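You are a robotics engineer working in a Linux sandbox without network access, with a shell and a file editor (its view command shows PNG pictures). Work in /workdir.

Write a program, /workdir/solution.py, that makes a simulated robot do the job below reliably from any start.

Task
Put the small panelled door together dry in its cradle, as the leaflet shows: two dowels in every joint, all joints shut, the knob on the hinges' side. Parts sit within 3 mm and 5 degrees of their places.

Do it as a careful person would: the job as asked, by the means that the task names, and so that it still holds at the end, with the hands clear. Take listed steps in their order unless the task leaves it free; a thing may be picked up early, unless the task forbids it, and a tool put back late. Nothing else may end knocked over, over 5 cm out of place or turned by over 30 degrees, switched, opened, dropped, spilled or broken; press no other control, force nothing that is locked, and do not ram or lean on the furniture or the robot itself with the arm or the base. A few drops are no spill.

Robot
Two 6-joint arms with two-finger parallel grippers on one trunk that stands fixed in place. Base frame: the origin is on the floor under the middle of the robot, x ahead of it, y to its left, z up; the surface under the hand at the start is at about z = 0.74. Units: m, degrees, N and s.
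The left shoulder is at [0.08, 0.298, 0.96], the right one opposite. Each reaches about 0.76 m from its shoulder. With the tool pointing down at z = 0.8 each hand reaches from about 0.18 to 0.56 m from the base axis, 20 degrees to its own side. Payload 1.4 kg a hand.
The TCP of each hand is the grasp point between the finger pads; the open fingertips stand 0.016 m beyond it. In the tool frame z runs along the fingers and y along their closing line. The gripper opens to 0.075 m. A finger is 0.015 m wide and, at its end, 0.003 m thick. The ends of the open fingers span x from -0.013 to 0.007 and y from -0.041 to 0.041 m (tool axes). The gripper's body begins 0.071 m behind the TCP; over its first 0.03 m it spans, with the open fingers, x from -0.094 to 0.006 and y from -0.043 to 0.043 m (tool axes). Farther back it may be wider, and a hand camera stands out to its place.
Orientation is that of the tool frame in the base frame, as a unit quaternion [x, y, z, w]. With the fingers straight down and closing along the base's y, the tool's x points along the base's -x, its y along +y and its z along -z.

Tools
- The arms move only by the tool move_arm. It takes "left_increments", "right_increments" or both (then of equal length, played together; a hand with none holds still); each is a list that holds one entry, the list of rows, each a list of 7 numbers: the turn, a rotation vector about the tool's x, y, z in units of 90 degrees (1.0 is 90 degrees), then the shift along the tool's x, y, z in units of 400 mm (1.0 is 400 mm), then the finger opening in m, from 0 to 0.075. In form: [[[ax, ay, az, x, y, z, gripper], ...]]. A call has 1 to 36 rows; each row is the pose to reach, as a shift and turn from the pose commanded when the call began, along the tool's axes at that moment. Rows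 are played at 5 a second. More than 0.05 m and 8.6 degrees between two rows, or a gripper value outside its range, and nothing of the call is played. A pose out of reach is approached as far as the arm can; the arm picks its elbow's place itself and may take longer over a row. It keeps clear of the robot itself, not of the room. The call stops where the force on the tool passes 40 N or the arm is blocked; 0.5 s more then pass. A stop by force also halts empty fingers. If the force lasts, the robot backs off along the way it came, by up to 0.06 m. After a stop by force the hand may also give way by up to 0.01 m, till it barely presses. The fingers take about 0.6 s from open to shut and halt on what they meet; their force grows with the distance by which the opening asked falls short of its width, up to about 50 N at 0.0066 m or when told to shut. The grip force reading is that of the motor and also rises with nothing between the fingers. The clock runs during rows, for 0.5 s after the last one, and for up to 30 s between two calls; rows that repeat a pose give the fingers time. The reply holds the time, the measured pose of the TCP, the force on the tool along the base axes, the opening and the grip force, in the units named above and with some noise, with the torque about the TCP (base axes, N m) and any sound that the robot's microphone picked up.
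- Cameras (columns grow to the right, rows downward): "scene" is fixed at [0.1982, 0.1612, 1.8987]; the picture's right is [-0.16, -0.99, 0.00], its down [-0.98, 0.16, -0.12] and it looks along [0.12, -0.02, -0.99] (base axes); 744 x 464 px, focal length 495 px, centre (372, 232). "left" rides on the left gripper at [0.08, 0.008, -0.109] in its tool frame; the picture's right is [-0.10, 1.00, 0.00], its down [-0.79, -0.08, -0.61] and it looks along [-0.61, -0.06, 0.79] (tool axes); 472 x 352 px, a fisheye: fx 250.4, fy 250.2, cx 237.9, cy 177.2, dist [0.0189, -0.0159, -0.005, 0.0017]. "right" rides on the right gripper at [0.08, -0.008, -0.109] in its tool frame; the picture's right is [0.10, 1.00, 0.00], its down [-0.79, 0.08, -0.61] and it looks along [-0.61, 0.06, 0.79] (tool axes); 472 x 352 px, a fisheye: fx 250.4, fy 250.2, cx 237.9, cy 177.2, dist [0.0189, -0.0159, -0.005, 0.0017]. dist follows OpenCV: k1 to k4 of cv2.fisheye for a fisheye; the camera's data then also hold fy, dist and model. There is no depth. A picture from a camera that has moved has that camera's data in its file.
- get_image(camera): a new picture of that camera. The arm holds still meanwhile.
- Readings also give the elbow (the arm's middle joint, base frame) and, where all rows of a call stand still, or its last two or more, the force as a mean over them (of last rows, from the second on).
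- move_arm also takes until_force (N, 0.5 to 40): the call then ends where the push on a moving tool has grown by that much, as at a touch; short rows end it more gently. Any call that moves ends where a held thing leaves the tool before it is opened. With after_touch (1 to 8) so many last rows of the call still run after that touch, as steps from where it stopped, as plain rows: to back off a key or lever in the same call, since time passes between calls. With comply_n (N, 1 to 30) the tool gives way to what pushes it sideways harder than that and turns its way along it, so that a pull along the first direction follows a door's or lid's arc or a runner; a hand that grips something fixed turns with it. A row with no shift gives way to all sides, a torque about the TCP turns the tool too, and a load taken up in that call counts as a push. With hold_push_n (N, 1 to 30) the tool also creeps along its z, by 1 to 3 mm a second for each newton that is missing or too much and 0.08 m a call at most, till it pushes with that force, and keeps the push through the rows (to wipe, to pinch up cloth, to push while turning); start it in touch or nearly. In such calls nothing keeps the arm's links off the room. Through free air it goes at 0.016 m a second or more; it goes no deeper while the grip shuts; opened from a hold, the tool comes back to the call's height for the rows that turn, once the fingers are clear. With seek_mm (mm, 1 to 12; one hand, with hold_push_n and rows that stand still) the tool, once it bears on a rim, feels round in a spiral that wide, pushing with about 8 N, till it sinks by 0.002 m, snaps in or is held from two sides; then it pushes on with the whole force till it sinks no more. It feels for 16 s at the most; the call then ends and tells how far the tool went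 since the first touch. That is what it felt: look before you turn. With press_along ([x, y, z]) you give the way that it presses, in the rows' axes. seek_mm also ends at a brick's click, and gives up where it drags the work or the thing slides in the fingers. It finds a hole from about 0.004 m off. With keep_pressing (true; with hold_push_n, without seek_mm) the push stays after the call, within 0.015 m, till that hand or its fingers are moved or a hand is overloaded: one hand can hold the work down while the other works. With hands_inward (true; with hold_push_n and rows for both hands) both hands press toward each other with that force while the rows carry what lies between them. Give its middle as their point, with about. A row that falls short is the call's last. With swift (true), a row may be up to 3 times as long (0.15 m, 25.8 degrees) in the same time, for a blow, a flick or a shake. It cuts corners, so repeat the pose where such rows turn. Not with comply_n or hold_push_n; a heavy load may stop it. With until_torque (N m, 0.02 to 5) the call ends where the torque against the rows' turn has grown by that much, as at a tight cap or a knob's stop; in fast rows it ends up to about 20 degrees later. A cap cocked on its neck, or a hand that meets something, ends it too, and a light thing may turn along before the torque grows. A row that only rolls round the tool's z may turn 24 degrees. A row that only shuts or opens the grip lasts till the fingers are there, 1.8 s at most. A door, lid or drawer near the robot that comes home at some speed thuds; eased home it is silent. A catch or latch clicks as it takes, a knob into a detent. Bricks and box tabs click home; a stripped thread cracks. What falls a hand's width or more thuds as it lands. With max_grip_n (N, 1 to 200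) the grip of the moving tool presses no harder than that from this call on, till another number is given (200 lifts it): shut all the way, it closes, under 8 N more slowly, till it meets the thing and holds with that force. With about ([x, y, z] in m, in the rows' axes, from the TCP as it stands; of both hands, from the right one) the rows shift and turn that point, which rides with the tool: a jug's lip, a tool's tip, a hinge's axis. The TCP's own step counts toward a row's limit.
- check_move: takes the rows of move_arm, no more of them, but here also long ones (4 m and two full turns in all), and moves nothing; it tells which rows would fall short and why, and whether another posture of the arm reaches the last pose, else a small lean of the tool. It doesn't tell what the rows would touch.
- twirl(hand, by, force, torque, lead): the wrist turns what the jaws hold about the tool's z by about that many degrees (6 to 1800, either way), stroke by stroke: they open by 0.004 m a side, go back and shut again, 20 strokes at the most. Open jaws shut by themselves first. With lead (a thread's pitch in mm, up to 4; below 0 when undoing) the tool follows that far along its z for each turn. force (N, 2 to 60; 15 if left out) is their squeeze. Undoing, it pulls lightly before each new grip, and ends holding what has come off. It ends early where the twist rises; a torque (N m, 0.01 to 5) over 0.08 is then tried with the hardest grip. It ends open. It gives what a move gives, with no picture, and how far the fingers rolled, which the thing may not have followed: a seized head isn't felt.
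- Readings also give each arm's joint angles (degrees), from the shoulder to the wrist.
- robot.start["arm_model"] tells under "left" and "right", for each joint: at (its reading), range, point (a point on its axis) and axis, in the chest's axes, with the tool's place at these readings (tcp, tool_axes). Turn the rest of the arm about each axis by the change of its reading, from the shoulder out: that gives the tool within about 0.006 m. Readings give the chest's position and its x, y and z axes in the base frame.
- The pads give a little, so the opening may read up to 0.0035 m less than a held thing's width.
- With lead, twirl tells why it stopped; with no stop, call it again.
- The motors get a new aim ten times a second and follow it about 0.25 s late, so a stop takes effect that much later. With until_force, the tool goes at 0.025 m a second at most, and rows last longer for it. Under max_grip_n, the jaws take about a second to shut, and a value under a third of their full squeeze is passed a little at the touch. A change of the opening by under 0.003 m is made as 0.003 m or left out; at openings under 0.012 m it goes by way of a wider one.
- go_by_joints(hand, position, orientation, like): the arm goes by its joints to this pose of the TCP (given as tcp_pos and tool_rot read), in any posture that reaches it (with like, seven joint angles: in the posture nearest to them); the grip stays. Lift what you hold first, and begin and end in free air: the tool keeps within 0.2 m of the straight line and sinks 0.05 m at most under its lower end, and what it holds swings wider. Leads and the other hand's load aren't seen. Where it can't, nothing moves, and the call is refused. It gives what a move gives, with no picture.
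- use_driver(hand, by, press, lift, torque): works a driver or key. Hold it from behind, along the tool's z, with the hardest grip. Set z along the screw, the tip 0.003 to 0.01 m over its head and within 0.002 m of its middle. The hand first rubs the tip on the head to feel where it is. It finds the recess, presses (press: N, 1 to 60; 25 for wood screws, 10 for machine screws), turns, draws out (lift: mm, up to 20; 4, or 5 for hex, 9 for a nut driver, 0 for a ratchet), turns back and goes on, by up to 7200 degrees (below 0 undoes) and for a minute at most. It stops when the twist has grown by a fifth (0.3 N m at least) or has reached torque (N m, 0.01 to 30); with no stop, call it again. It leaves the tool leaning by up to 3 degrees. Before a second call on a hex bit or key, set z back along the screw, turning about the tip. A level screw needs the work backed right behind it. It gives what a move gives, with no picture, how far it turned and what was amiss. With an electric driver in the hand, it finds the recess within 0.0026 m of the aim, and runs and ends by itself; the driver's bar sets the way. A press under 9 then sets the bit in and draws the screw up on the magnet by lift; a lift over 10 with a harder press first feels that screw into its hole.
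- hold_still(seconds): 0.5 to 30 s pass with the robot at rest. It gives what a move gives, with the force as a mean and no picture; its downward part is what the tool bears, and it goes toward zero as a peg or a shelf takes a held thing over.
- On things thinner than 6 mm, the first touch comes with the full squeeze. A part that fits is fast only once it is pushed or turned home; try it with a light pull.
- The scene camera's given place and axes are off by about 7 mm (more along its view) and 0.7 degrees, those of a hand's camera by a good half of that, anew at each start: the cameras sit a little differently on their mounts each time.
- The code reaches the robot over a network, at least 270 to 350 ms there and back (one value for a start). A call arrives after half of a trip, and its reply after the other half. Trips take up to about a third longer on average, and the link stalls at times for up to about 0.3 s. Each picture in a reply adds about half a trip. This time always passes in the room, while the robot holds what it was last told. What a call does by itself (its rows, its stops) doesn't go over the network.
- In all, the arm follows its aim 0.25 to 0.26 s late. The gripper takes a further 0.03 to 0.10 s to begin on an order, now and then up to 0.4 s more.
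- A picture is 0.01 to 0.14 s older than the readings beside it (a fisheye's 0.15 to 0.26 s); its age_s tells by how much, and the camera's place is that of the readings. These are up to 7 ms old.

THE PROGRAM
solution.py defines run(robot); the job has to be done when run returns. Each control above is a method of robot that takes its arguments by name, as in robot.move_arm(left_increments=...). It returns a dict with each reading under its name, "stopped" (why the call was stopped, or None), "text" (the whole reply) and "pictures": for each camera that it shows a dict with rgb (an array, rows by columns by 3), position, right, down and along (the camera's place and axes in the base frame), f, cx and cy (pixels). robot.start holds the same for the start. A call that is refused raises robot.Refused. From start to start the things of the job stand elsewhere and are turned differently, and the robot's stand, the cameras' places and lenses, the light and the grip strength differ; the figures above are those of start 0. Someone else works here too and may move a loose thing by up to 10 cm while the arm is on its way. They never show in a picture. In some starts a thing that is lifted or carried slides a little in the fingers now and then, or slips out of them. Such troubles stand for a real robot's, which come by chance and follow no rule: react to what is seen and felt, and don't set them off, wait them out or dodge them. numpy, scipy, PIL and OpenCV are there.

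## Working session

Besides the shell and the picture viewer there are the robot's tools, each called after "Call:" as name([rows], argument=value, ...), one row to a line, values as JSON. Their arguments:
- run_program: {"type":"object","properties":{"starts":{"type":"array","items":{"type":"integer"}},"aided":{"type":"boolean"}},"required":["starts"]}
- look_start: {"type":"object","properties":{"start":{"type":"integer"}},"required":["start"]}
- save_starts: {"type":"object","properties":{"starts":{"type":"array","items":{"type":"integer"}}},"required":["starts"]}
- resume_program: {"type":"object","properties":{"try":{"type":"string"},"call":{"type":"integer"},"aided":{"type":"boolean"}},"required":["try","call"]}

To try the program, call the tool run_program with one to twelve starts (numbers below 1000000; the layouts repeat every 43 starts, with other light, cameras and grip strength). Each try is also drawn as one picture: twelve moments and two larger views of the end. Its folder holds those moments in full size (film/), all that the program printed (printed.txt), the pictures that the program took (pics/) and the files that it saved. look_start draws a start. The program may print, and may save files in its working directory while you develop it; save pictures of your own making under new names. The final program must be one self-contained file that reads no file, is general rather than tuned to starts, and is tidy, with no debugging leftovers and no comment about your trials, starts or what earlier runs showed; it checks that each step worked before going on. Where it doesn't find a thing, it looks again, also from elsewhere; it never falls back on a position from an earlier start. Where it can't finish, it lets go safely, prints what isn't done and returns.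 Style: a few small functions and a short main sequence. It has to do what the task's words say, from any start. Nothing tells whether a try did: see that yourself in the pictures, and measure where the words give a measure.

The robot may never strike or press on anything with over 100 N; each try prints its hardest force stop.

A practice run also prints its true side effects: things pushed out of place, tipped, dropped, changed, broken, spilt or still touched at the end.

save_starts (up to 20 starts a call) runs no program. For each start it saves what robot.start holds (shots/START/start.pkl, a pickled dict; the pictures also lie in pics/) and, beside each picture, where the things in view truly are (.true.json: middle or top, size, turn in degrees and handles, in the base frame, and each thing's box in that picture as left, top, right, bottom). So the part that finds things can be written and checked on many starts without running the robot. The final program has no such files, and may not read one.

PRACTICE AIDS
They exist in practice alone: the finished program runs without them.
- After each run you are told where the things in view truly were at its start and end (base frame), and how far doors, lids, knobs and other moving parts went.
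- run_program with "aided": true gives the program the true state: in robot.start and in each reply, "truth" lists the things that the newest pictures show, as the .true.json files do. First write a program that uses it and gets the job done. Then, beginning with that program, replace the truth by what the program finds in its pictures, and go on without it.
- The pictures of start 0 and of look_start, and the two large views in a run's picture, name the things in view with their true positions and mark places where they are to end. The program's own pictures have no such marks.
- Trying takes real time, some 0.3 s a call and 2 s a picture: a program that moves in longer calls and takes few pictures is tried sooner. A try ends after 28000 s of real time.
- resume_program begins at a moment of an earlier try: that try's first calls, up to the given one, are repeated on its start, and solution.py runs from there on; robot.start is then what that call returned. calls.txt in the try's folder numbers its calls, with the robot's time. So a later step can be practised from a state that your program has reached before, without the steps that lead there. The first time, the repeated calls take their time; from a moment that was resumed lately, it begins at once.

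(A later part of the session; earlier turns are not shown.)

Call:
run_program(starts=[9,26,36,5,11,14,20,34,15,24,29,12], aided=true)

```text
start 9: the program ran to its end; ended at 1446 s after 732 calls; force stops 0; side effects: door panel holder tipped; picture: runs/041_start9/film.png
truly, at the start (base frame, m): knob stile middle [0.4, 0.109, 0.762], turned -89.0 degrees; end rail middle [0.754, 0.281, 0.795], turned 147.0 degrees; twin-grooved rail middle [0.573, 0.464, 0.795], turned -175.0 degrees; end rail middle [0.642, 0.658, 0.795], turned -99.0 degrees; plywood door panel middle [0.437, 0.499, 0.806], turned -87.0 degrees; plywood door panel middle [0.444, 0.379, 0.806], turned -87.0 degrees; fluted dowel middle [0.522, -0.297, 0.76], turned 8.0 degrees; fluted dowel middle [0.671, 0.021, 0.76], turned 105.0 degrees; fluted dowel middle [0.337, 0.086, 0.76], turned 164.0 degrees; fluted dowel middle [0.631, -0.104, 0.76], turned -76.0 degrees; fluted dowel middle [0.653, 0.065, 0.76], turned 123.0 degrees; fluted dowel middle [0.416, -0.078, 0.76], turned 45.0 degrees; fluted dowel middle [0.639, -0.238, 0.76], turned 53.0 degrees; fluted dowel middle [0.397, -0.198, 0.76], turned -56.0 degrees; fluted dowel middle [0.617, 0.113, 0.76], turned -70.0 degrees; fluted dowel middle [0.464, -0.253, 0.76], turned -57.0 degrees
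truly, at the end (base frame, m): knob stile middle [0.4, 0.109, 0.762], turned -89.0 degrees; end rail middle [0.545, 0.045, 0.84], turned 89.0 degrees; twin-grooved rail middle [0.545, 0.169, 0.84], turned 90.0 degrees; end rail middle [0.545, 0.294, 0.84], turned -90.0 degrees; plywood door panel middle [0.319, 0.494, 0.742], turned -87.0 degrees; plywood door panel middle [0.332, 0.373, 0.756], turned -87.0 degrees; fluted dowel middle [0.522, -0.297, 0.76], turned 8.0 degrees; fluted dowel middle [0.671, 0.021, 0.76], turned 105.0 degrees; fluted dowel middle [0.639, -0.238, 0.76], turned 53.0 degrees; fluted dowel middle [0.397, -0.198, 0.76], turned -56.0 degrees; fluted dowel middle [0.464, -0.253, 0.76], turned -57.0 degrees; fluted dowel middle [0.448, -0.138, 0.76], turned -116.0 degrees; slotted block middle [0.397, 0.436, 0.77], turned -87.0 degrees; wide top board middle [0.367, -0.727, 0.764], turned -90.0 degrees
Trouble: the fingers missed the dowel.
Trouble: a panel is missing.
Trouble: a panel is missing.
missing 9 surveys 3

start 26: the program ran to its end; ended at 1540 s after 694 calls; force stops 0; side effects: none; picture: runs/041_start26/film.png
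truly, at the start (base frame, m): knob stile middle [0.384, -0.121, 0.762], turned -87.0 degrees; end rail middle [0.428, 0.216, 0.795], turned 139.0 degrees; twin-grooved rail middle [0.37, 0.144, 0.795], turned 0.0 degrees; end rail middle [0.39, 0.349, 0.795], turned -163.0 degrees; plywood door panel middle [0.493, 0.535, 0.806], turned -99.0 degrees; plywood door panel middle [0.474, 0.417, 0.806], turned -99.0 degrees; fluted dowel middle [0.455, -0.35, 0.76], turned 120.0 degrees; fluted dowel middle [0.469, 0.024, 0.76], turned 48.0 degrees; fluted dowel middle [0.474, -0.195, 0.76], turned 139.0 degrees; fluted dowel middle [0.499, -0.014, 0.76], turned 113.0 degrees; fluted dowel middle [0.584, 0.057, 0.766], turned 147.0 degrees; fluted dowel middle [0.626, -0.02, 0.76], turned 104.0 degrees; fluted dowel middle [0.669, -0.024, 0.76], turned 95.0 degrees; fluted dowel middle [0.511, 0.046, 0.766], turned 170.0 degrees; fluted dowel middle [0.314, -0.15, 0.76], turned 111.0 degrees; fluted dowel middle [0.699, -0.19, 0.76], turned 70.0 degrees
truly, at the end (base frame, m): knob stile middle [0.347, -0.117, 0.763], turned -109.0 degrees; end rail middle [0.428, 0.216, 0.795], turned 139.0 degrees; end rail middle [0.39, 0.349, 0.795], turned -163.0 degrees; plywood door panel middle [0.493, 0.535, 0.806], turned -99.0 degrees; plywood door panel middle [0.474, 0.417, 0.806], turned -99.0 degrees; fluted dowel middle [0.455, -0.35, 0.76], turned 120.0 degrees; fluted dowel middle [0.474, -0.195, 0.76], turned 139.0 degrees; fluted dowel middle [0.669, -0.024, 0.76], turned 95.0 degrees; fluted dowel middle [0.3, -0.123, 0.745], turned -121.0 degrees; fluted dowel middle [0.643, -0.239, 0.76], turned -9.0 degrees; fluted dowel middle [0.646, -0.276, 0.76],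 turned 133.0 degrees; dowel holder middle [0.573, -0.203, 0.751], turned -95.0 degrees; hinge stile middle [0.545, 0.12, 0.762], turned -90.0 degrees; leaflet middle [0.824, -0.24, 0.873], turned -92.0 degrees; wide top board middle [0.367, -0.777, 0.764], turned -90.0 degrees
Trouble: the fingers missed the dowel.
Trouble: the left arm was stopped: stopped in row 8 (left hand): the arm was blocked; the commanded pose is now the measured one.
ValueError: Number of samples, -4, must be non-negative.

start 36: the program ran to its end; ended at 680 s after 355 calls; force stops 0; side effects: door stile is still touched; picture: runs/041_start36/film.png
truly, at the start (base frame, m): knob stile middle [0.41, -0.208, 0.762], turned -88.0 degrees; end rail middle [0.644, 0.46, 0.795], turned 44.0 degrees; twin-grooved rail middle [0.491, 0.41, 0.795], turned -7.0 degrees; end rail middle [0.686, 0.175, 0.795], turned 85.0 degrees; plywood door panel middle [0.361, 0.412, 0.806], turned -90.0 degrees; plywood door panel middle [0.362, 0.292, 0.806], turned -90.0 degrees; fluted dowel middle [0.359, -0.173, 0.76], turned 106.0 degrees; fluted dowel middle [0.618, 0.045, 0.76], turned -44.0 degrees; fluted dowel middle [0.461, -0.168, 0.76], turned -162.0 degrees; fluted dowel middle [0.686, -0.288, 0.76], turned 28.0 degrees; fluted dowel middle [0.481, -0.217, 0.76], turned 51.0 degrees; fluted dowel middle [0.668, 0.019, 0.76], turned 92.0 degrees; fluted dowel middle [0.445, 0.11, 0.76], turned 16.0 degrees; fluted dowel middle [0.378, 0.155, 0.76], turned -62.0 degrees; fluted dowel middle [0.675, -0.209, 0.76], turned -2.0 degrees; fluted dowel middle [0.481, -0.286, 0.76], turned -107.0 degrees
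truly, at the end (base frame, m): knob stile middle [0.41, -0.208, 0.762], turned -88.0 degrees; end rail middle [0.644, 0.46, 0.795], turned 44.0 degrees; twin-grooved rail middle [0.491, 0.41, 0.795], turned -7.0 degrees; end rail middle [0.686, 0.175, 0.795], turned 85.0 degrees; plywood door panel middle [0.361, 0.412, 0.806], turned -90.0 degrees; plywood door panel middle [0.362, 0.292, 0.806], turned -90.0 degrees; fluted dowel middle [0.544, 0.108, 0.786], turned 163.0 degrees; fluted dowel middle [0.544, 0.255, 0.785], turned -15.0 degrees; fluted dowel middle [0.461, -0.168, 0.76], turned -162.0 degrees; fluted dowel middle [0.544, -0.017, 0.784], turned 73.0 degrees; fluted dowel middle [0.481, -0.217, 0.76], turned 51.0 degrees; fluted dowel middle [0.668, 0.019, 0.76], turned 92.0 degrees; fluted dowel middle [0.544, 0.233, 0.784], turned 47.0 degrees; fluted dowel middle [0.544, 0.131, 0.784], turned -60.0 degrees; fluted dowel middle [0.544, 0.005, 0.789], turned -14.0 degrees; fluted dowel middle [0.481, -0.286, 0.76], turned -107.0 degrees
ValueError: Number of samples, -4, must be non-negative.

start 5: the program ran to its end; ended at 1837 s after 981 calls; force stops 0; side effects: none; picture: runs/041_start5/film.png
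truly, at the start (base frame, m): knob stile middle [0.302, 0.092, 0.762], turned 99.0 degrees; end rail middle [0.271, 0.335, 0.795], turned -100.0 degrees; twin-grooved rail middle [0.561, 0.52, 0.795], turned -115.0 degrees; end rail middle [0.272, 0.418, 0.795], turned -81.0 degrees; plywood door panel middle [0.34, 0.509, 0.806], turned -85.0 degrees; plywood door panel middle [0.35, 0.389, 0.806], turned -85.0 degrees; fluted dowel middle [0.599, -0.112, 0.76], turned -93.0 degrees; fluted dowel middle [0.601, 0.116, 0.76], turned -130.0 degrees; fluted dowel middle [0.45, 0.114, 0.76], turned -143.0 degrees; fluted dowel middle [0.636, -0.149, 0.76], turned 115.0 degrees; fluted dowel middle [0.552, -0.305, 0.76], turned 101.0 degrees; fluted dowel middle [0.327, -0.186, 0.76], turned -40.0 degrees; fluted dowel middle [0.442, 0.169, 0.76], turned 108.0 degrees; fluted dowel middle [0.403, 0.204, 0.76], turned -12.0 degrees; fluted dowel middle [0.392, -0.215, 0.76], turned -153.0 degrees; fluted dowel middle [0.402, 0.042, 0.76], turned 49.0 degrees
truly, at the end (base frame, m): knob stile middle [0.484, 0.172, 0.918], turned -90.0 degrees; end rail middle [0.495, 0.296, 0.84], turned -90.0 degrees; twin-grooved rail middle [0.494, 0.171, 0.84], turned -90.0 degrees; end rail middle [0.494, 0.046, 0.84], turned 90.0 degrees; plywood door panel middle [0.495, 0.234, 0.839], turned 90.0 degrees; plywood door panel middle [0.494, 0.109, 0.839], turned 90.0 degrees; slotted block middle [0.344, 0.449, 0.754], turned -85.0 degrees; wide top board middle [0.317, -0.727, 0.764], turned -90.0 degrees
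missing 0 surveys 1

start 11: the program ran to its end; ended at 2119 s after 1117 calls; force stops 2, the hardest at 40 N; side effects: door dowel is still touched; picture: runs/041_start11/film.png
truly, at the start (base frame, m): knob stile middle [0.27, -0.027, 0.762], turned 92.0 degrees; end rail middle [0.638, 0.058, 0.795], turned 121.0 degrees; twin-grooved rail middle [0.526, 0.308, 0.795], turned 180.0 degrees; end rail middle [0.597, 0.313, 0.795], turned 48.0 degrees; plywood door panel middle [0.343, 0.397, 0.806], turned -64.0 degrees; plywood door panel middle [0.396, 0.29, 0.806], turned -64.0 degrees; fluted dowel middle [0.542, -0.44, 0.76], turned -56.0 degrees; fluted dowel middle [0.409, -0.052, 0.76], turned -168.0 degrees; fluted dowel middle [0.559, 0.021, 0.76], turned 32.0 degrees; fluted dowel middle [0.371, -0.354, 0.76], turned 147.0 degrees; fluted dowel middle [0.42, -0.12, 0.76], turned -91.0 degrees; fluted dowel middle [0.552, -0.375, 0.76], turned 15.0 degrees; fluted dowel middle [0.635, -0.155, 0.76], turned -54.0 degrees; fluted dowel middle [0.412, -0.082, 0.76], turned 74.0 degrees; fluted dowel middle [0.478, -0.419, 0.76], turned 97.0 degrees; fluted dowel middle [0.613, -0.387, 0.76], turned 85.0 degrees
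truly, at the end (base frame, m): knob stile middle [0.27, -0.027, 0.762], turned 92.0 degrees; end rail middle [0.494, -0.055, 0.84], turned 89.0 degrees; twin-grooved rail middle [0.495, 0.07, 0.84], turned -89.0 degrees; end rail middle [0.495, 0.195, 0.84], turned -90.0 degrees; plywood door panel middle [0.495, 0.007, 0.839], turned -90.0 degrees; plywood door panel middle [0.494, 0.133, 0.839], turned -90.0 degrees; fluted dowel middle [0.5, 0.0, 0.927], turned 24.0 degrees; fluted dowel middle [0.494, -0.044, 0.894], turned -122.0 degrees; fluted dowel middle [0.478, -0.419, 0.76], turned 97.0 degrees; fluted dowel middle [0.494, 0.081, 0.894], turned 164.0 degrees; fluted dowel middle [0.394, -0.231, 0.76], turned -139.0 degrees; fluted dowel middle [0.494, -0.066, 0.894], turned -106.0 degrees; hinge stile middle [0.495, 0.07, 0.762], turned -90.0 degrees; dowel holder middle [0.515, -0.255, 0.751], turned -90.0 degrees; leaflet middle [0.799, -0.14, 0.873], turned -93.0 degrees; slotted block middle [0.368, 0.343, 0.754], turned -64.0 degrees
Trouble: the fingers missed the dowel.
Trouble: the end rail does not go in.
Trouble: the right arm was stopped: stopped in row 4 (right hand): the force on the tool passed its limit at 40 N (the readings are from after the stop); the commanded pose is now the measured one.
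<run_path>.Stopped: the right arm was stopped: stopped in row 4 (right hand): the force on the tool passed its limit at 40 N (the readings are from after the stop); the commanded pose is now the measured one

start 14: the program ran to its end; ended at 2271 s after 1190 calls; force stops 1, the hardest at 40 N; side effects: none; picture: runs/041_start14/film.png
truly, at the start (base frame, m): knob stile middle [0.331, -0.254, 0.762], turned 87.0 degrees; end rail middle [0.615, 0.428, 0.795], turned -2.0 degrees; twin-grooved rail middle [0.51, 0.285, 0.795], turned -154.0 degrees; end rail middle [0.52, 0.474, 0.795], turned -53.0 degrees; plywood door panel middle [0.349, 0.337, 0.806], turned -91.0 degrees; plywood door panel middle [0.348, 0.217, 0.806], turned -91.0 degrees; fluted dowel middle [0.616, -0.375, 0.76], turned -104.0 degrees; fluted dowel middle [0.417, 0.097, 0.76], turned -64.0 degrees; fluted dowel middle [0.341, 0.095, 0.76], turned 166.0 degrees; fluted dowel middle [0.383, -0.219, 0.76], turned 64.0 degrees; fluted dowel middle [0.439, -0.23, 0.76], turned -143.0 degrees; fluted dowel middle [0.592, -0.403, 0.76], turned 80.0 degrees; fluted dowel middle [0.618, -0.326, 0.76], turned -17.0 degrees; fluted dowel middle [0.422, -0.076, 0.76], turned -55.0 degrees; fluted dowel middle [0.569, -0.028, 0.76], turned -111.0 degrees; fluted dowel middle [0.655, 0.024, 0.76], turned -56.0 degrees
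truly, at the end (base frame, m): knob stile middle [0.331, -0.254, 0.762], turned 87.0 degrees; end rail middle [0.495, 0.195, 0.84], turned -90.0 degrees; twin-grooved rail middle [0.494, 0.07, 0.84], turned -90.0 degrees; end rail middle [0.495, -0.055, 0.84], turned 91.0 degrees; plywood door panel middle [0.495, 0.133, 0.839], turned 90.0 degrees; plywood door panel middle [0.495, 0.008, 0.839], turned -90.0 degrees; fluted dowel middle [0.494, -0.066, 0.902], turned -35.0 degrees; fluted dowel middle [0.494, 0.206, 0.894], turned -138.0 degrees; fluted dowel middle [0.495, -0.044, 0.894], turned 108.0 degrees; fluted dowel middle [0.497, 0.069, 0.915], turned -62.0 degrees; fluted dowel middle [0.592, -0.403, 0.76], turned 80.0 degrees; fluted dowel middle [0.494, 0.081, 0.894], turned 44.0 degrees; slotted block middle [0.349, 0.277, 0.754], turned -90.0 degrees
Trouble: the right arm was stopped: stopped in row 2 (right hand): the force on the tool passed its limit at 40 N (the readings are from after the stop); the commanded pose is now the measured one.
Trouble: the left arm was stopped: stopped in row 3 (left hand): the arm was blocked (hand on something outside); the commanded pose is now the measured one.
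Trouble: the dowel has strayed from its place.
missing 2 surveys 3

start 20: the program ran to its end; ended at 1738 s after 905 calls; force stops 0; side effects: none; picture: runs/041_start20/film.png
truly, at the start (base frame, m): knob stile middle [0.184, -0.033, 0.762], turned -89.0 degrees; end rail middle [0.5, 0.581, 0.795], turned 73.0 degrees; twin-grooved rail middle [0.258, 0.12, 0.795], turned 141.0 degrees; end rail middle [0.419, 0.397, 0.795], turned -77.0 degrees; plywood door panel middle [0.258, 0.471, 0.806], turned -97.0 degrees; plywood door panel middle [0.243, 0.352, 0.806], turned -97.0 degrees; fluted dowel middle [0.296, 0.027, 0.76], turned -119.0 degrees; fluted dowel middle [0.233, -0.162, 0.76], turned -123.0 degrees; fluted dowel middle [0.289, -0.085, 0.76], turned 143.0 degrees; fluted dowel middle [0.204, -0.28, 0.76], turned 11.0 degrees; fluted dowel middle [0.291, -0.303, 0.76], turned -105.0 degrees; fluted dowel middle [0.246, -0.082, 0.76], turned 62.0 degrees; fluted dowel middle [0.29, -0.162, 0.76], turned 6.0 degrees; fluted dowel middle [0.24, -0.255, 0.76], turned 76.0 degrees; fluted dowel middle [0.3, -0.115, 0.76], turned 128.0 degrees; fluted dowel middle [0.487, -0.15, 0.76], turned 135.0 degrees
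truly, at the end (base frame, m): knob stile middle [0.383, 0.119, 0.917], turned -90.0 degrees; end rail middle [0.394, -0.006, 0.84], turned 90.0 degrees; twin-grooved rail middle [0.394, 0.119, 0.84], turned -90.0 degrees; end rail middle [0.394, 0.244, 0.84], turned -90.0 degrees; plywood door panel middle [0.394, 0.056, 0.839], turned 90.0 degrees; plywood door panel middle [0.394, 0.181, 0.839], turned 90.0 degrees; slotted block middle [0.25, 0.411, 0.754], turned -97.0 degrees; wide top board middle [0.217, -0.777, 0.764], turned -90.0 degrees; shelf board middle [0.335, -0.8, 0.763], turned -90.0 degrees
missing 0 surveys 1

start 34: the program ran to its end; ended at 2252 s after 1250 calls; force stops 0; side effects: none; picture: runs/041_start34/film.png
truly, at the start (base frame, m): knob stile middle [0.179, -0.08, 0.762], turned -90.0 degrees; end rail middle [0.538, 0.258, 0.795], turned 10.0 degrees; twin-grooved rail middle [0.363, 0.6, 0.795], turned -52.0 degrees; end rail middle [0.248, 0.25, 0.795], turned 82.0 degrees; plywood door panel middle [0.326, 0.48, 0.806], turned -86.0 degrees; plywood door panel middle [0.335, 0.36, 0.806], turned -86.0 degrees; fluted dowel middle [0.232, -0.104, 0.76], turned -15.0 degrees; fluted dowel middle [0.267, -0.371, 0.76], turned 113.0 degrees; fluted dowel middle [0.447, 0.08, 0.76], turned -45.0 degrees; fluted dowel middle [0.495, -0.373, 0.76], turned -30.0 degrees; fluted dowel middle [0.477, 0.07, 0.76], turned -54.0 degrees; fluted dowel middle [0.324, -0.183, 0.76], turned -156.0 degrees; fluted dowel middle [0.49, 0.188, 0.76], turned -123.0 degrees; fluted dowel middle [0.259, 0.064, 0.76], turned 44.0 degrees; fluted dowel middle [0.245, 0.157, 0.76], turned -80.0 degrees; fluted dowel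 middle [0.277, -0.175, 0.76], turned -45.0 degrees
truly, at the end (base frame, m): knob stile middle [0.179, -0.08, 0.762], turned -90.0 degrees; end rail middle [0.394, -0.005, 0.84], turned 90.0 degrees; twin-grooved rail middle [0.395, 0.12, 0.84], turned -90.0 degrees; end rail middle [0.395, 0.245, 0.84], turned -91.0 degrees; plywood door panel middle [0.395, 0.058, 0.839], turned 90.0 degrees; plywood door panel middle [0.395, 0.183, 0.839], turned 90.0 degrees; fluted dowel middle [0.563, 0.044, 0.745], turned 122.0 degrees; fluted dowel middle [0.395, 0.006, 0.894], turned -121.0 degrees; fluted dowel middle [0.259, 0.064, 0.76], turned 44.0 degrees; fluted dowel middle [0.245, 0.157, 0.76], turned -80.0 degrees; fluted dowel middle [0.486, -0.328, 0.76], turned -43.0 degrees; hinge stile middle [0.395, 0.12, 0.762], turned -90.0 degrees; dowel holder middle [0.415, -0.205, 0.751], turned -90.0 degrees; slotted block middle [0.331, 0.42, 0.754], turned -86.0 degrees; wide top board middle [0.217, -0.777, 0.764], turned -90.0 degrees; shelf board middle [0.335, -0.8, 0.763], turned -90.0 degrees
Trouble: the panel does not go in.
Trouble: the dowel has strayed from its place.
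RuntimeError: call limit

start 15: the program ran to its end; ended at 2101 s after 1073 calls; force stops 0; side effects: none; picture: runs/041_start15/film.png
truly, at the start (base frame, m): knob stile middle [0.293, -0.166, 0.762], turned -80.0 degrees; end rail middle [0.607, 0.432, 0.795], turned -169.0 degrees; twin-grooved rail middle [0.537, 0.537, 0.795], turned -49.0 degrees; end rail middle [0.525, 0.627, 0.795], turned -107.0 degrees; plywood door panel middle [0.354, 0.439, 0.806], turned -116.0 degrees; plywood door panel middle [0.301, 0.331, 0.806], turned -116.0 degrees; fluted dowel middle [0.403, -0.403, 0.76], turned -7.0 degrees; fluted dowel middle [0.528, -0.407, 0.76], turned -13.0 degrees; fluted dowel middle [0.389, -0.205, 0.76], turned 64.0 degrees; fluted dowel middle [0.376, -0.07, 0.76], turned 137.0 degrees; fluted dowel middle [0.503, -0.347, 0.76], turned 154.0 degrees; fluted dowel middle [0.365, -0.108, 0.76], turned 118.0 degrees; fluted dowel middle [0.383, -0.344, 0.76], turned -70.0 degrees; fluted dowel middle [0.209, -0.165, 0.76], turned 59.0 degrees; fluted dowel middle [0.569, 0.141, 0.76], turned -36.0 degrees; fluted dowel middle [0.386, -0.161, 0.76], turned 13.0 degrees
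truly, at the end (base frame, m): knob stile middle [0.293, -0.166, 0.762], turned -80.0 degrees; end rail middle [0.445, -0.006, 0.84], turned 90.0 degrees; twin-grooved rail middle [0.445, 0.119, 0.84], turned -90.0 degrees; end rail middle [0.445, 0.245, 0.84], turned -90.0 degrees; plywood door panel middle [0.445, 0.181, 0.839], turned 90.0 degrees; plywood door panel middle [0.445, 0.056, 0.839], turned 90.0 degrees; fluted dowel middle [0.444, 0.13, 0.894], turned 179.0 degrees; fluted dowel middle [0.445, 0.108, 0.894], turned 57.0 degrees; fluted dowel middle [0.445, 0.005, 0.894], turned -121.0 degrees; fluted dowel middle [0.437, -0.338, 0.745], turned -83.0 degrees; fluted dowel middle [0.445, 0.256, 0.895], turned 56.0 degrees; fluted dowel middle [0.445, -0.017, 0.894], turned -105.0 degrees; slotted block middle [0.327, 0.385, 0.754], turned -116.0 degrees; wide top board middle [0.267, -0.777, 0.764], turned -90.0 degrees
Trouble: the end rail has strayed from its place.
Trouble: the dowel has strayed from its place.
Trouble: the dowel has strayed from its place.
missing 2 surveys 3

start 24: the program ran to its end; ended at 2269 s after 1250 calls; force stops 0; side effects: none; picture: runs/041_start24/film.png
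truly, at the start (base frame, m): knob stile middle [0.299, -0.092, 0.762], turned -83.0 degrees; end rail middle [0.286, 0.124, 0.795], turned 133.0 degrees; twin-grooved rail middle [0.618, 0.467, 0.795], turned 19.0 degrees; end rail middle [0.422, 0.485, 0.795], turned 34.0 degrees; plywood door panel middle [0.276, 0.399, 0.806], turned -95.0 degrees; plywood door panel middle [0.266, 0.28, 0.806], turned -95.0 degrees; fluted dowel middle [0.346, -0.379, 0.76], turned -133.0 degrees; fluted dowel middle [0.366, 0.01, 0.76], turned 149.0 degrees; fluted dowel middle [0.37, -0.074, 0.76], turned 27.0 degrees; fluted dowel middle [0.547, -0.321, 0.76], turned -75.0 degrees; fluted dowel middle [0.543, -0.104, 0.76], turned 131.0 degrees; fluted dowel middle [0.471, -0.415, 0.76], turned 133.0 degrees; fluted dowel middle [0.338, -0.33, 0.76], turned -62.0 degrees; fluted dowel middle [0.55, -0.373, 0.76], turned -79.0 degrees; fluted dowel middle [0.546, -0.239, 0.76], turned -150.0 degrees; fluted dowel middle [0.518, 0.005, 0.76], turned -59.0 degrees
truly, at the end (base frame, m): knob stile middle [0.299, -0.092, 0.762], turned -83.0 degrees; end rail middle [0.445, -0.054, 0.84], turned 90.0 degrees; twin-grooved rail middle [0.445, 0.07, 0.84], turned -90.0 degrees; end rail middle [0.445, 0.195, 0.84], turned -90.0 degrees; plywood door panel middle [0.445, 0.132, 0.839], turned 90.0 degrees; plywood door panel middle [0.445, 0.008, 0.839], turned -90.0 degrees; fluted dowel middle [0.445, -0.044, 0.894], turned -60.0 degrees; fluted dowel middle [0.445, 0.185, 0.894], turned -16.0 degrees; fluted dowel middle [0.473, -0.416, 0.76], turned 141.0 degrees; fluted dowel middle [0.445, -0.065, 0.894], turned -28.0 degrees; fluted dowel middle [0.445, 0.082,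 0.894], turned -16.0 degrees; fluted dowel middle [0.445, 0.059, 0.894], turned -91.0 degrees; dowel holder middle [0.465, -0.255, 0.751], turned -90.0 degrees; slotted block middle [0.271, 0.34, 0.754], turned -95.0 degrees; leaflet middle [0.725, -0.178, 0.873], turned -82.0 degrees; linseed oil tin middle [0.775, -0.71, 0.802], turned -80.0 degrees
Trouble: the dowel has strayed from its place.
Trouble: the dowel has strayed from its place.
RuntimeError: call limit

start 29: the program ran to its end; ended at 1809 s after 963 calls; force stops 0; side effects: none; picture: runs/041_start29/film.png
truly, at the start (base frame, m): knob stile middle [0.245, -0.245, 0.762], turned -92.0 degrees; end rail middle [0.381, 0.059, 0.795], turned -59.0 degrees; twin-grooved rail middle [0.278, 0.096, 0.795], turned 144.0 degrees; end rail middle [0.581, 0.162, 0.795], turned -40.0 degrees; plywood door panel middle [0.336, 0.398, 0.806], turned -95.0 degrees; plywood door panel middle [0.327, 0.279, 0.806], turned -95.0 degrees; fluted dowel middle [0.581, 0.111, 0.76], turned 65.0 degrees; fluted dowel middle [0.284, -0.053, 0.76], turned 95.0 degrees; fluted dowel middle [0.235, 0.028, 0.76], turned 70.0 degrees; fluted dowel middle [0.371, -0.262, 0.76], turned 83.0 degrees; fluted dowel middle [0.39, -0.317, 0.76], turned -100.0 degrees; fluted dowel middle [0.577, -0.472, 0.76], turned -67.0 degrees; fluted dowel middle [0.412, -0.047, 0.766], turned 54.0 degrees; fluted dowel middle [0.495, -0.48, 0.76], turned -47.0 degrees; fluted dowel middle [0.365, 0.006, 0.76], turned -45.0 degrees; fluted dowel middle [0.597, 0.003, 0.76], turned -13.0 degrees
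truly, at the end (base frame, m): knob stile middle [0.434, 0.02, 0.917], turned -90.0 degrees; end rail middle [0.445, 0.145, 0.84], turned -90.0 degrees; twin-grooved rail middle [0.445, 0.02, 0.84], turned 90.0 degrees; end rail middle [0.445, -0.104, 0.84], turned 90.0 degrees; plywood door panel middle [0.445, 0.082, 0.839], turned 90.0 degrees; plywood door panel middle [0.445, -0.043, 0.839], turned 90.0 degrees; slotted block middle [0.331, 0.339, 0.754], turned -95.0 degrees; dowel holder middle [0.465, -0.305, 0.751], turned -90.0 degrees
missing 0 surveys 1

start 12: the program ran to its end; ended at 1764 s after 1009 calls; force stops 0; side effects: none; picture: runs/041_start12/film.png
truly, at the start (base frame, m): knob stile middle [0.365, 0.096, 0.762], turned 92.0 degrees; end rail middle [0.427, 0.482, 0.795], turned -124.0 degrees; twin-grooved rail middle [0.461, 0.654, 0.795], turned 180.0 degrees; end rail middle [0.621, 0.572, 0.795], turned 179.0 degrees; plywood door panel middle [0.332, 0.452, 0.806], turned -120.0 degrees; plywood door panel middle [0.272, 0.348, 0.806], turned -120.0 degrees; fluted dowel middle [0.554, -0.011, 0.76], turned -11.0 degrees; fluted dowel middle [0.604, -0.152, 0.76], turned 119.0 degrees; fluted dowel middle [0.594, -0.034, 0.76], turned -23.0 degrees; fluted dowel middle [0.303, -0.311, 0.76], turned 51.0 degrees; fluted dowel middle [0.575, 0.108, 0.76], turned -32.0 degrees; fluted dowel middle [0.534, -0.151, 0.76], turned -70.0 degrees; fluted dowel middle [0.479, 0.211, 0.766], turned 101.0 degrees; fluted dowel middle [0.291, -0.121, 0.76], turned 4.0 degrees; fluted dowel middle [0.327, -0.265, 0.76], turned -167.0 degrees; fluted dowel middle [0.337, -0.182, 0.76], turned -66.0 degrees
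truly, at the end (base frame, m): knob stile middle [0.433, 0.121, 0.917], turned -90.0 degrees; end rail middle [0.444, 0.246, 0.84], turned -90.0 degrees; twin-grooved rail middle [0.444, 0.121, 0.84], turned 90.0 degrees; end rail middle [0.444, -0.004, 0.84], turned 90.0 degrees; plywood door panel middle [0.445, 0.059, 0.839], turned 90.0 degrees; plywood door panel middle [0.445, 0.184, 0.839], turned 90.0 degrees; slotted block middle [0.301, 0.401, 0.754], turned -120.0 degrees; wide top board middle [0.267, -0.777, 0.764], turned -90.0 degrees
missing 0 surveys 1
```

```bash
cd /workdir
for s in 15 24 34 14 11; do echo "=== $s"; grep -n -e TROUBLE -e 'trouble in' -e '!!' runs/041_start$s/log.txt | cut -c1-200 | head -20; done
```

```text
=== 15
512:  trouble in a move: the end rail has strayed from its place
513:TROUBLE the end rail has strayed from its place @ 449
1056:   !! 889 time: 1697.1 left_tcp_pos: [0.1431, 0.4939, 0.9986] left_tool_rot: [-0.497, 0.868, -0.001, 0.006] left_wrist_force: [0.6, 0.4, 0.7] left_torque: [0.02, -0.01, -0.01] left_opening: 0.028
1058:   !! 890 time: 1702.8 left_tcp_pos: [0.1432, 0.4939, 0.9986] left_tool_rot: [-0.497, 0.868, -0.001, 0.005] left_wrist_force: [-0.4, -0.7, -0.3] left_torque: [-0.03, 0.02, -0.01] left_opening: 0.
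1061:  trouble in a move: the dowel has strayed from its place
1074:TROUBLE the dowel has strayed from its place @ 903
1239:   !! 1021 time: 1992.1 left_tcp_pos: [0.1398, 0.4906, 0.9994] left_tool_rot: [-0.499, 0.867, 0.005, 0.0] left_wrist_force: [0.2, -0.4, 0.2] left_torque: [-0.01, 0.03, 0.03] left_opening: 0.0747 
1241:   !! 1022 time: 1998.2 left_tcp_pos: [0.1397, 0.4906, 0.9994] left_tool_rot: [-0.499, 0.867, 0.005, -0.001] left_wrist_force: [-0.8, -1.0, -0.6] left_torque: [-0.02, 0.04, 0.02] left_opening: 0.
1243:   !! 1023 time: 2004.4 left_tcp_pos: [0.1397, 0.4905, 0.9994] left_tool_rot: [-0.499, 0.867, 0.005, -0.001] left_wrist_force: [-0.3, -0.2, -0.3] left_torque: [0.03, 0.01, 0.03] left_opening: 0.0
1285:   !! 1057 time: 2061.3 left_tcp_pos: [0.1397, 0.4905, 0.9994] left_tool_rot: [-0.499, 0.867, 0.005, -0.001] left_wrist_force: [-0.3, -0.4, 0.5] left_mean force: [-0.32, -0.16, -0.17] left_torque
1287:   !! 1058 time: 2066.8 left_tcp_pos: [0.1397, 0.4905, 0.9994] left_tool_rot: [-0.499, 0.867, 0.005, -0.001] left_wrist_force: [0.0, 0.2, 0.4] left_torque: [0.0, -0.02, 0.01] left_opening: 0.0747
1290:  trouble in a move: the dowel has strayed from its place
1302:TROUBLE the dowel has strayed from its place @ 1071
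=== 24
440:   !! 378 time: 702.3 left_tcp_pos: [0.1399, 0.4914, 0.9989] left_tool_rot: [-0.499, 0.866, 0.0, -0.001] left_wrist_force: [0.2, -0.9, -0.4] left_torque: [0.02, 0.0, -0.01] left_opening: 0.0156 le
442:   !! 379 time: 704.6 left_tcp_pos: [0.1398, 0.4914, 0.9989] left_tool_rot: [-0.499, 0.866, 0.0, -0.001] left_wrist_force: [-0.1, 0.5, -0.4] left_torque: [0.02, 0.03, -0.01] left_opening: 0.0156 l
988:   !! 851 time: 1511.5 left_tcp_pos: [0.1422, 0.4922, 0.9986] left_tool_rot: [-0.5, 0.866, 0.0, 0.0] left_wrist_force: [0.5, 0.4, 0.0] left_torque: [-0.01, 0.01, 0.02] left_opening: 0.075 left_gra
990:   !! 852 time: 1516.8 left_tcp_pos: [0.1422, 0.4922, 0.9986] left_tool_rot: [-0.5, 0.866, 0.0, 0.0] left_wrist_force: [-0.1, 0.5, -0.2] left_torque: [0.03, -0.01, 0.05] left_opening: 0.075 left_g
1083:   !! 936 time: 1661.6 left_tcp_pos: [0.1422, 0.4923, 0.9987] left_tool_rot: [-0.499, 0.866, -0.001, 0.0] left_wrist_force: [-0.5, 0.4, -1.3] left_torque: [0.05, -0.05, 0.01] left_opening: 0.075 
1123:   !! 971 time: 1718.3 left_tcp_pos: [0.1423, 0.4925, 0.9988] left_tool_rot: [-0.499, 0.866, -0.001, 0.0] left_wrist_force: [-0.6, -1.3, -0.2] left_torque: [0.02, -0.01, -0.02] left_opening: 0.07
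1125:  trouble in a move: the dowel has strayed from its place
1136:TROUBLE the dowel has strayed from its place @ 982
1290:   !! 1098 time: 1957.7 left_tcp_pos: [0.1414, 0.4909, 0.9997] left_tool_rot: [-0.5, 0.866, 0.003, 0.0] left_wrist_force: [0.5, 0.5, 0.3] left_torque: [0.0, -0.02, 0.01] left_opening: 0.075 left_
1292:   !! 1099 time: 1963.0 left_tcp_pos: [0.1414, 0.4908, 0.9997] left_tool_rot: [-0.5, 0.866, 0.003, 0.0] left_wrist_force: [0.1, -1.1, -0.2] left_torque: [-0.01, 0.02, 0.01] left_opening: 0.075 le
1294:   !! 1100 time: 1968.6 left_tcp_pos: [0.1414, 0.4908, 0.9997] left_tool_rot: [-0.5, 0.866, 0.003, 0.0] left_wrist_force: [1.1, -0.1, -0.2] left_torque: [0.0, -0.01, 0.02] left_opening: 0.075 lef
1296:   !! 1101 time: 1974.3 left_tcp_pos: [0.1414, 0.4908, 0.9997] left_tool_rot: [-0.5, 0.866, 0.003, 0.0] left_wrist_force: [0.0, 0.2, -0.1] left_torque: [-0.01, 0.05, -0.01] left_opening: 0.075 le
1298:   !! 1102 time: 1977.2 left_tcp_pos: [0.1414, 0.4909, 0.9997] left_tool_rot: [-0.5, 0.866, 0.003, 0.0] left_wrist_force: [0.5, 0.3, -0.4] left_torque: [0.01, -0.01, -0.01] left_opening: 0.075 le
1344:   !! 1141 time: 2041.1 left_tcp_pos: [0.1414, 0.4909, 0.9998] left_tool_rot: [-0.5, 0.866, 0.003, 0.0] left_wrist_force: [-0.6, 0.6, -1.1] left_torque: [0.02, 0.02, 0.02] left_opening: 0.075 lef
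1346:  trouble in a move: the dowel has strayed from its place
1359:TROUBLE the dowel has strayed from its place @ 1152
=== 34
800:  trouble in a move: the panel does not go in
810:TROUBLE the panel does not go in @ 684
1279:  trouble in a move: the dowel has strayed from its place
1280:TROUBLE the dowel has strayed from its place @ 1034
=== 14
136:   !! 84 time: 176.1 left_tcp_pos: [0.14, 0.4901, 0.9987] left_tool_rot: [-0.501, 0.866, 0.002, -0.002] left_wrist_force: [1.3, 0.0, 0.5] left_torque: [0.02, 0.04, -0.04] left_opening: 0.0198 left
137:  trouble in a move: the right arm was stopped: stopped in row 2 (right hand): the force on the tool passed its limit at 40 N (the readings are from after the stop); the commanded pose is now the 
138:TROUBLE the right arm was stopped: stopped in row 2 (right hand): the force on the tool passed its limit at 40 N (the readings are from after the stop); the commanded pose is now the measured one 
385:   !! 276 time: 559.1 left_tcp_pos: [0.4835, 0.071, 0.83] left_tool_rot: [0.098, 0.904, -0.075, 0.409] left_wrist_force: [0.1, -0.1, -0.4] left_torque: [-0.05, -0.13, 0.06] left_opening: 0.0084 le
387:   !! 277 time: 564.7 left_tcp_pos: [0.4828, 0.0708, 0.8249] left_tool_rot: [0.102, 0.904, -0.079, 0.408] left_wrist_force: [0.5, -0.8, 0.2] left_torque: [0.03, -0.06, 0.03] left_opening: 0.0084 l
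389:   !! 278 time: 570.5 left_tcp_pos: [0.4824, 0.0703, 0.8175] left_tool_rot: [0.1, 0.904, -0.081, 0.409] left_wrist_force: [-2.3, 2.2, 3.9] left_torque: [0.01, 0.12, 0.01] left_opening: 0.0084 left
391:   !! 279 time: 576.4 left_tcp_pos: [0.4816, 0.0706, 0.8163] left_tool_rot: [0.107, 0.902, -0.078, 0.412] left_wrist_force: [-1.2, 2.0, 2.1] left_torque: [0.17, 0.08, 0.07] left_opening: 0.0084 le
393:   !! 280 time: 582.6 left_tcp_pos: [0.4821, 0.0704, 0.816] left_tool_rot: [0.107, 0.902, -0.077, 0.412] left_wrist_force: [-1.1, 1.6, 3.5] left_torque: [0.1, 0.07, 0.03] left_opening: 0.0084 left
431:   !! 316 time: 649.9 left_tcp_pos: [0.1447, 0.491, 1.0104] left_tool_rot: [-0.494, 0.869, 0.027, -0.028] left_wrist_force: [-0.9, 1.5, -0.1] left_torque: [-0.01, 0.01, -0.04] left_opening: 0.0163
433:   !! 317 time: 655.4 left_tcp_pos: [0.1447, 0.4909, 1.0104] left_tool_rot: [-0.494, 0.869, 0.027, -0.027] left_wrist_force: [0.0, -0.6, 0.2] left_torque: [0.04, 0.0, -0.02] left_opening: 0.0163 l
435:   !! 318 time: 661.2 left_tcp_pos: [0.1447, 0.4909, 1.0104] left_tool_rot: [-0.494, 0.869, 0.027, -0.027] left_wrist_force: [0.1, -0.6, 0.5] left_torque: [0.02, -0.03, 0.0] left_opening: 0.0163 l
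437:   !! 319 time: 667.1 left_tcp_pos: [0.1447, 0.4908, 1.0104] left_tool_rot: [-0.494, 0.869, 0.027, -0.027] left_wrist_force: [0.1, 0.2, 1.6] left_torque: [-0.01, -0.02, -0.01] left_opening: 0.0163
439:   !! 320 time: 673.3 left_tcp_pos: [0.1447, 0.4908, 1.0104] left_tool_rot: [-0.494, 0.869, 0.027, -0.027] left_wrist_force: [0.0, -0.3, 0.8] left_torque: [0.04, 0.02, -0.04] left_opening: 0.0163 
441:   !! 321 time: 676.7 left_tcp_pos: [0.1449, 0.4907, 1.0104] left_tool_rot: [-0.494, 0.869, 0.027, -0.027] left_wrist_force: [-0.1, 0.2, 0.4] left_torque: [0.0, -0.02, 0.0] left_opening: 0.0163 le
443:   !! 322 time: 679.9 left_tcp_pos: [0.1449, 0.4907, 1.0104] left_tool_rot: [-0.494, 0.869, 0.027, -0.027] left_wrist_force: [-0.3, 0.1, 0.3] left_torque: [0.05, -0.05, 0.0] left_opening: 0.0163 l
564:   !! 445 time: 918.5 left_tcp_pos: [0.4923, 0.2037, 0.8071] left_tool_rot: [0.569, 0.798, -0.08, 0.182] left_wrist_force: [2.7, 0.8, 5.3] left_torque: [-0.02, 0.19, -0.08] left_opening: 0.0087 le
591:   !! 475 time: 978.1 left_tcp_pos: [0.4935, 0.2025, 0.8067] left_tool_rot: [0.566, 0.802, -0.085, 0.172] left_wrist_force: [2.3, 1.7, 5.6] left_torque: [0.05, 0.13, -0.09] left_opening: 0.0084 le
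699:   !! 575 time: 1150.2 left_tcp_pos: [0.5401, 0.4861, 0.8762] left_tool_rot: [0.878, -0.405, -0.165, -0.194] left_wrist_force: [-5.4, -1.6, 0.1] left_torque: [0.03, -0.04, -0.02] left_opening: 0.0
700:  trouble in a move: the left arm was stopped: stopped in row 3 (left hand): the arm was blocked (hand on something outside); the commanded pose is now the measured one
701:TROUBLE the left arm was stopped: stopped in row 3 (left hand): the arm was blocked (hand on something outside); the commanded pose is now the measured one @ 575
=== 11
162:   !! 110 time: 225.3 left_tcp_pos: [0.4911, 0.0675, 0.797] left_tool_rot: [0.257, 0.93, -0.092, 0.244] left_wrist_force: [0.4, -0.2, 0.1] left_torque: [-0.06, -0.04, 0.03] left_opening: 0.0084 le
164:   !! 111 time: 230.6 left_tcp_pos: [0.492, 0.068, 0.7963] left_tool_rot: [0.256, 0.93, -0.092, 0.248] left_wrist_force: [0.0, -0.8, 3.8] left_torque: [0.11, 0.07, 0.08] left_opening: 0.0086 left_
291:   !! 232 time: 470.7 left_tcp_pos: [0.1383, 0.4884, 1.0134] left_tool_rot: [-0.504, 0.863, 0.025, -0.002] left_wrist_force: [0.0, -0.2, -0.6] left_torque: [0.0, -0.01, 0.02] left_opening: 0.0154 
368:   !! 307 time: 619.7 left_tcp_pos: [0.1389, 0.4892, 1.014] left_tool_rot: [-0.505, 0.862, 0.029, -0.003] left_wrist_force: [0.0, -0.3, 0.6] left_torque: [-0.01, 0.0, 0.0] left_opening: 0.0157 lef
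370:   !! 308 time: 625.1 left_tcp_pos: [0.1389, 0.4891, 1.014] left_tool_rot: [-0.505, 0.862, 0.028, -0.002] left_wrist_force: [1.6, -0.2, -0.4] left_torque: [0.0, -0.01, -0.02] left_opening: 0.0157 
372:   !! 309 time: 627.8 left_tcp_pos: [0.1389, 0.4891, 1.014] left_tool_rot: [-0.505, 0.862, 0.028, -0.002] left_wrist_force: [0.8, -0.2, -0.4] left_torque: [0.01, -0.02, -0.01] left_opening: 0.0157
374:   !! 310 time: 630.5 left_tcp_pos: [0.1385, 0.4893, 1.014] left_tool_rot: [-0.505, 0.862, 0.028, -0.002] left_wrist_force: [0.1, -1.0, -0.2] left_torque: [-0.01, -0.01, 0.0] left_opening: 0.0157 
376:   !! 311 time: 633.2 left_tcp_pos: [0.1389, 0.4891, 1.014] left_tool_rot: [-0.505, 0.862, 0.028, -0.002] left_wrist_force: [0.3, -0.7, 0.1] left_torque: [0.0, 0.0, 0.02] left_opening: 0.0157 left
378:   !! 312 time: 635.8 left_tcp_pos: [0.1388, 0.4891, 1.014] left_tool_rot: [-0.505, 0.862, 0.028, -0.002] left_wrist_force: [0.3, 0.0, 1.0] left_torque: [0.02, 0.02, 0.01] left_opening: 0.0157 lef
408:TROUBLE the fingers missed the dowel @ 343
771:  trouble in a move: the end rail does not go in
781:TROUBLE the end rail does not go in @ 666
1304:   !! 1088 time: 2072.2 left_tcp_pos: [0.1406, 0.4905, 0.9999] left_tool_rot: [-0.499, 0.866, 0.004, 0.0] left_wrist_force: [-0.2, 0.5, 0.1] left_torque: [-0.03, -0.03, 0.01] left_opening: 0.0748
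1306:   !! 1089 time: 2075.0 left_tcp_pos: [0.1407, 0.4904, 0.9999] left_tool_rot: [-0.499, 0.867, 0.003, 0.001] left_wrist_force: [-0.3, 0.4, 0.2] left_torque: [0.02, 0.04, 0.0] left_opening: 0.0748 
1331:  trouble in a move: the door does not show as it should
1333:   !! 1115 time: 2115.3 left_tcp_pos: [0.1407, 0.4904, 0.9999] left_tool_rot: [-0.499, 0.867, 0.003, 0.001] left_wrist_force: [0.6, -1.0, -0.6] left_torque: [0.01, -0.01, -0.02] left_opening: 0.0
1334:TROUBLE the right arm was stopped: stopped in row 4 (right hand): the force on the tool passed its limit at 40 N (the readings are from after the stop); the commanded pose is now the measured one
1336:   !! 1117 time: 2118.6 left_tcp_pos: [0.1407, 0.4903, 0.9999] left_tool_rot: [-0.499, 0.867, 0.003, 0.001] left_wrist_force: [0.8, 0.5, -0.1] left_torque: [0.02, 0.03, 0.02] left_opening: 0.0748
```

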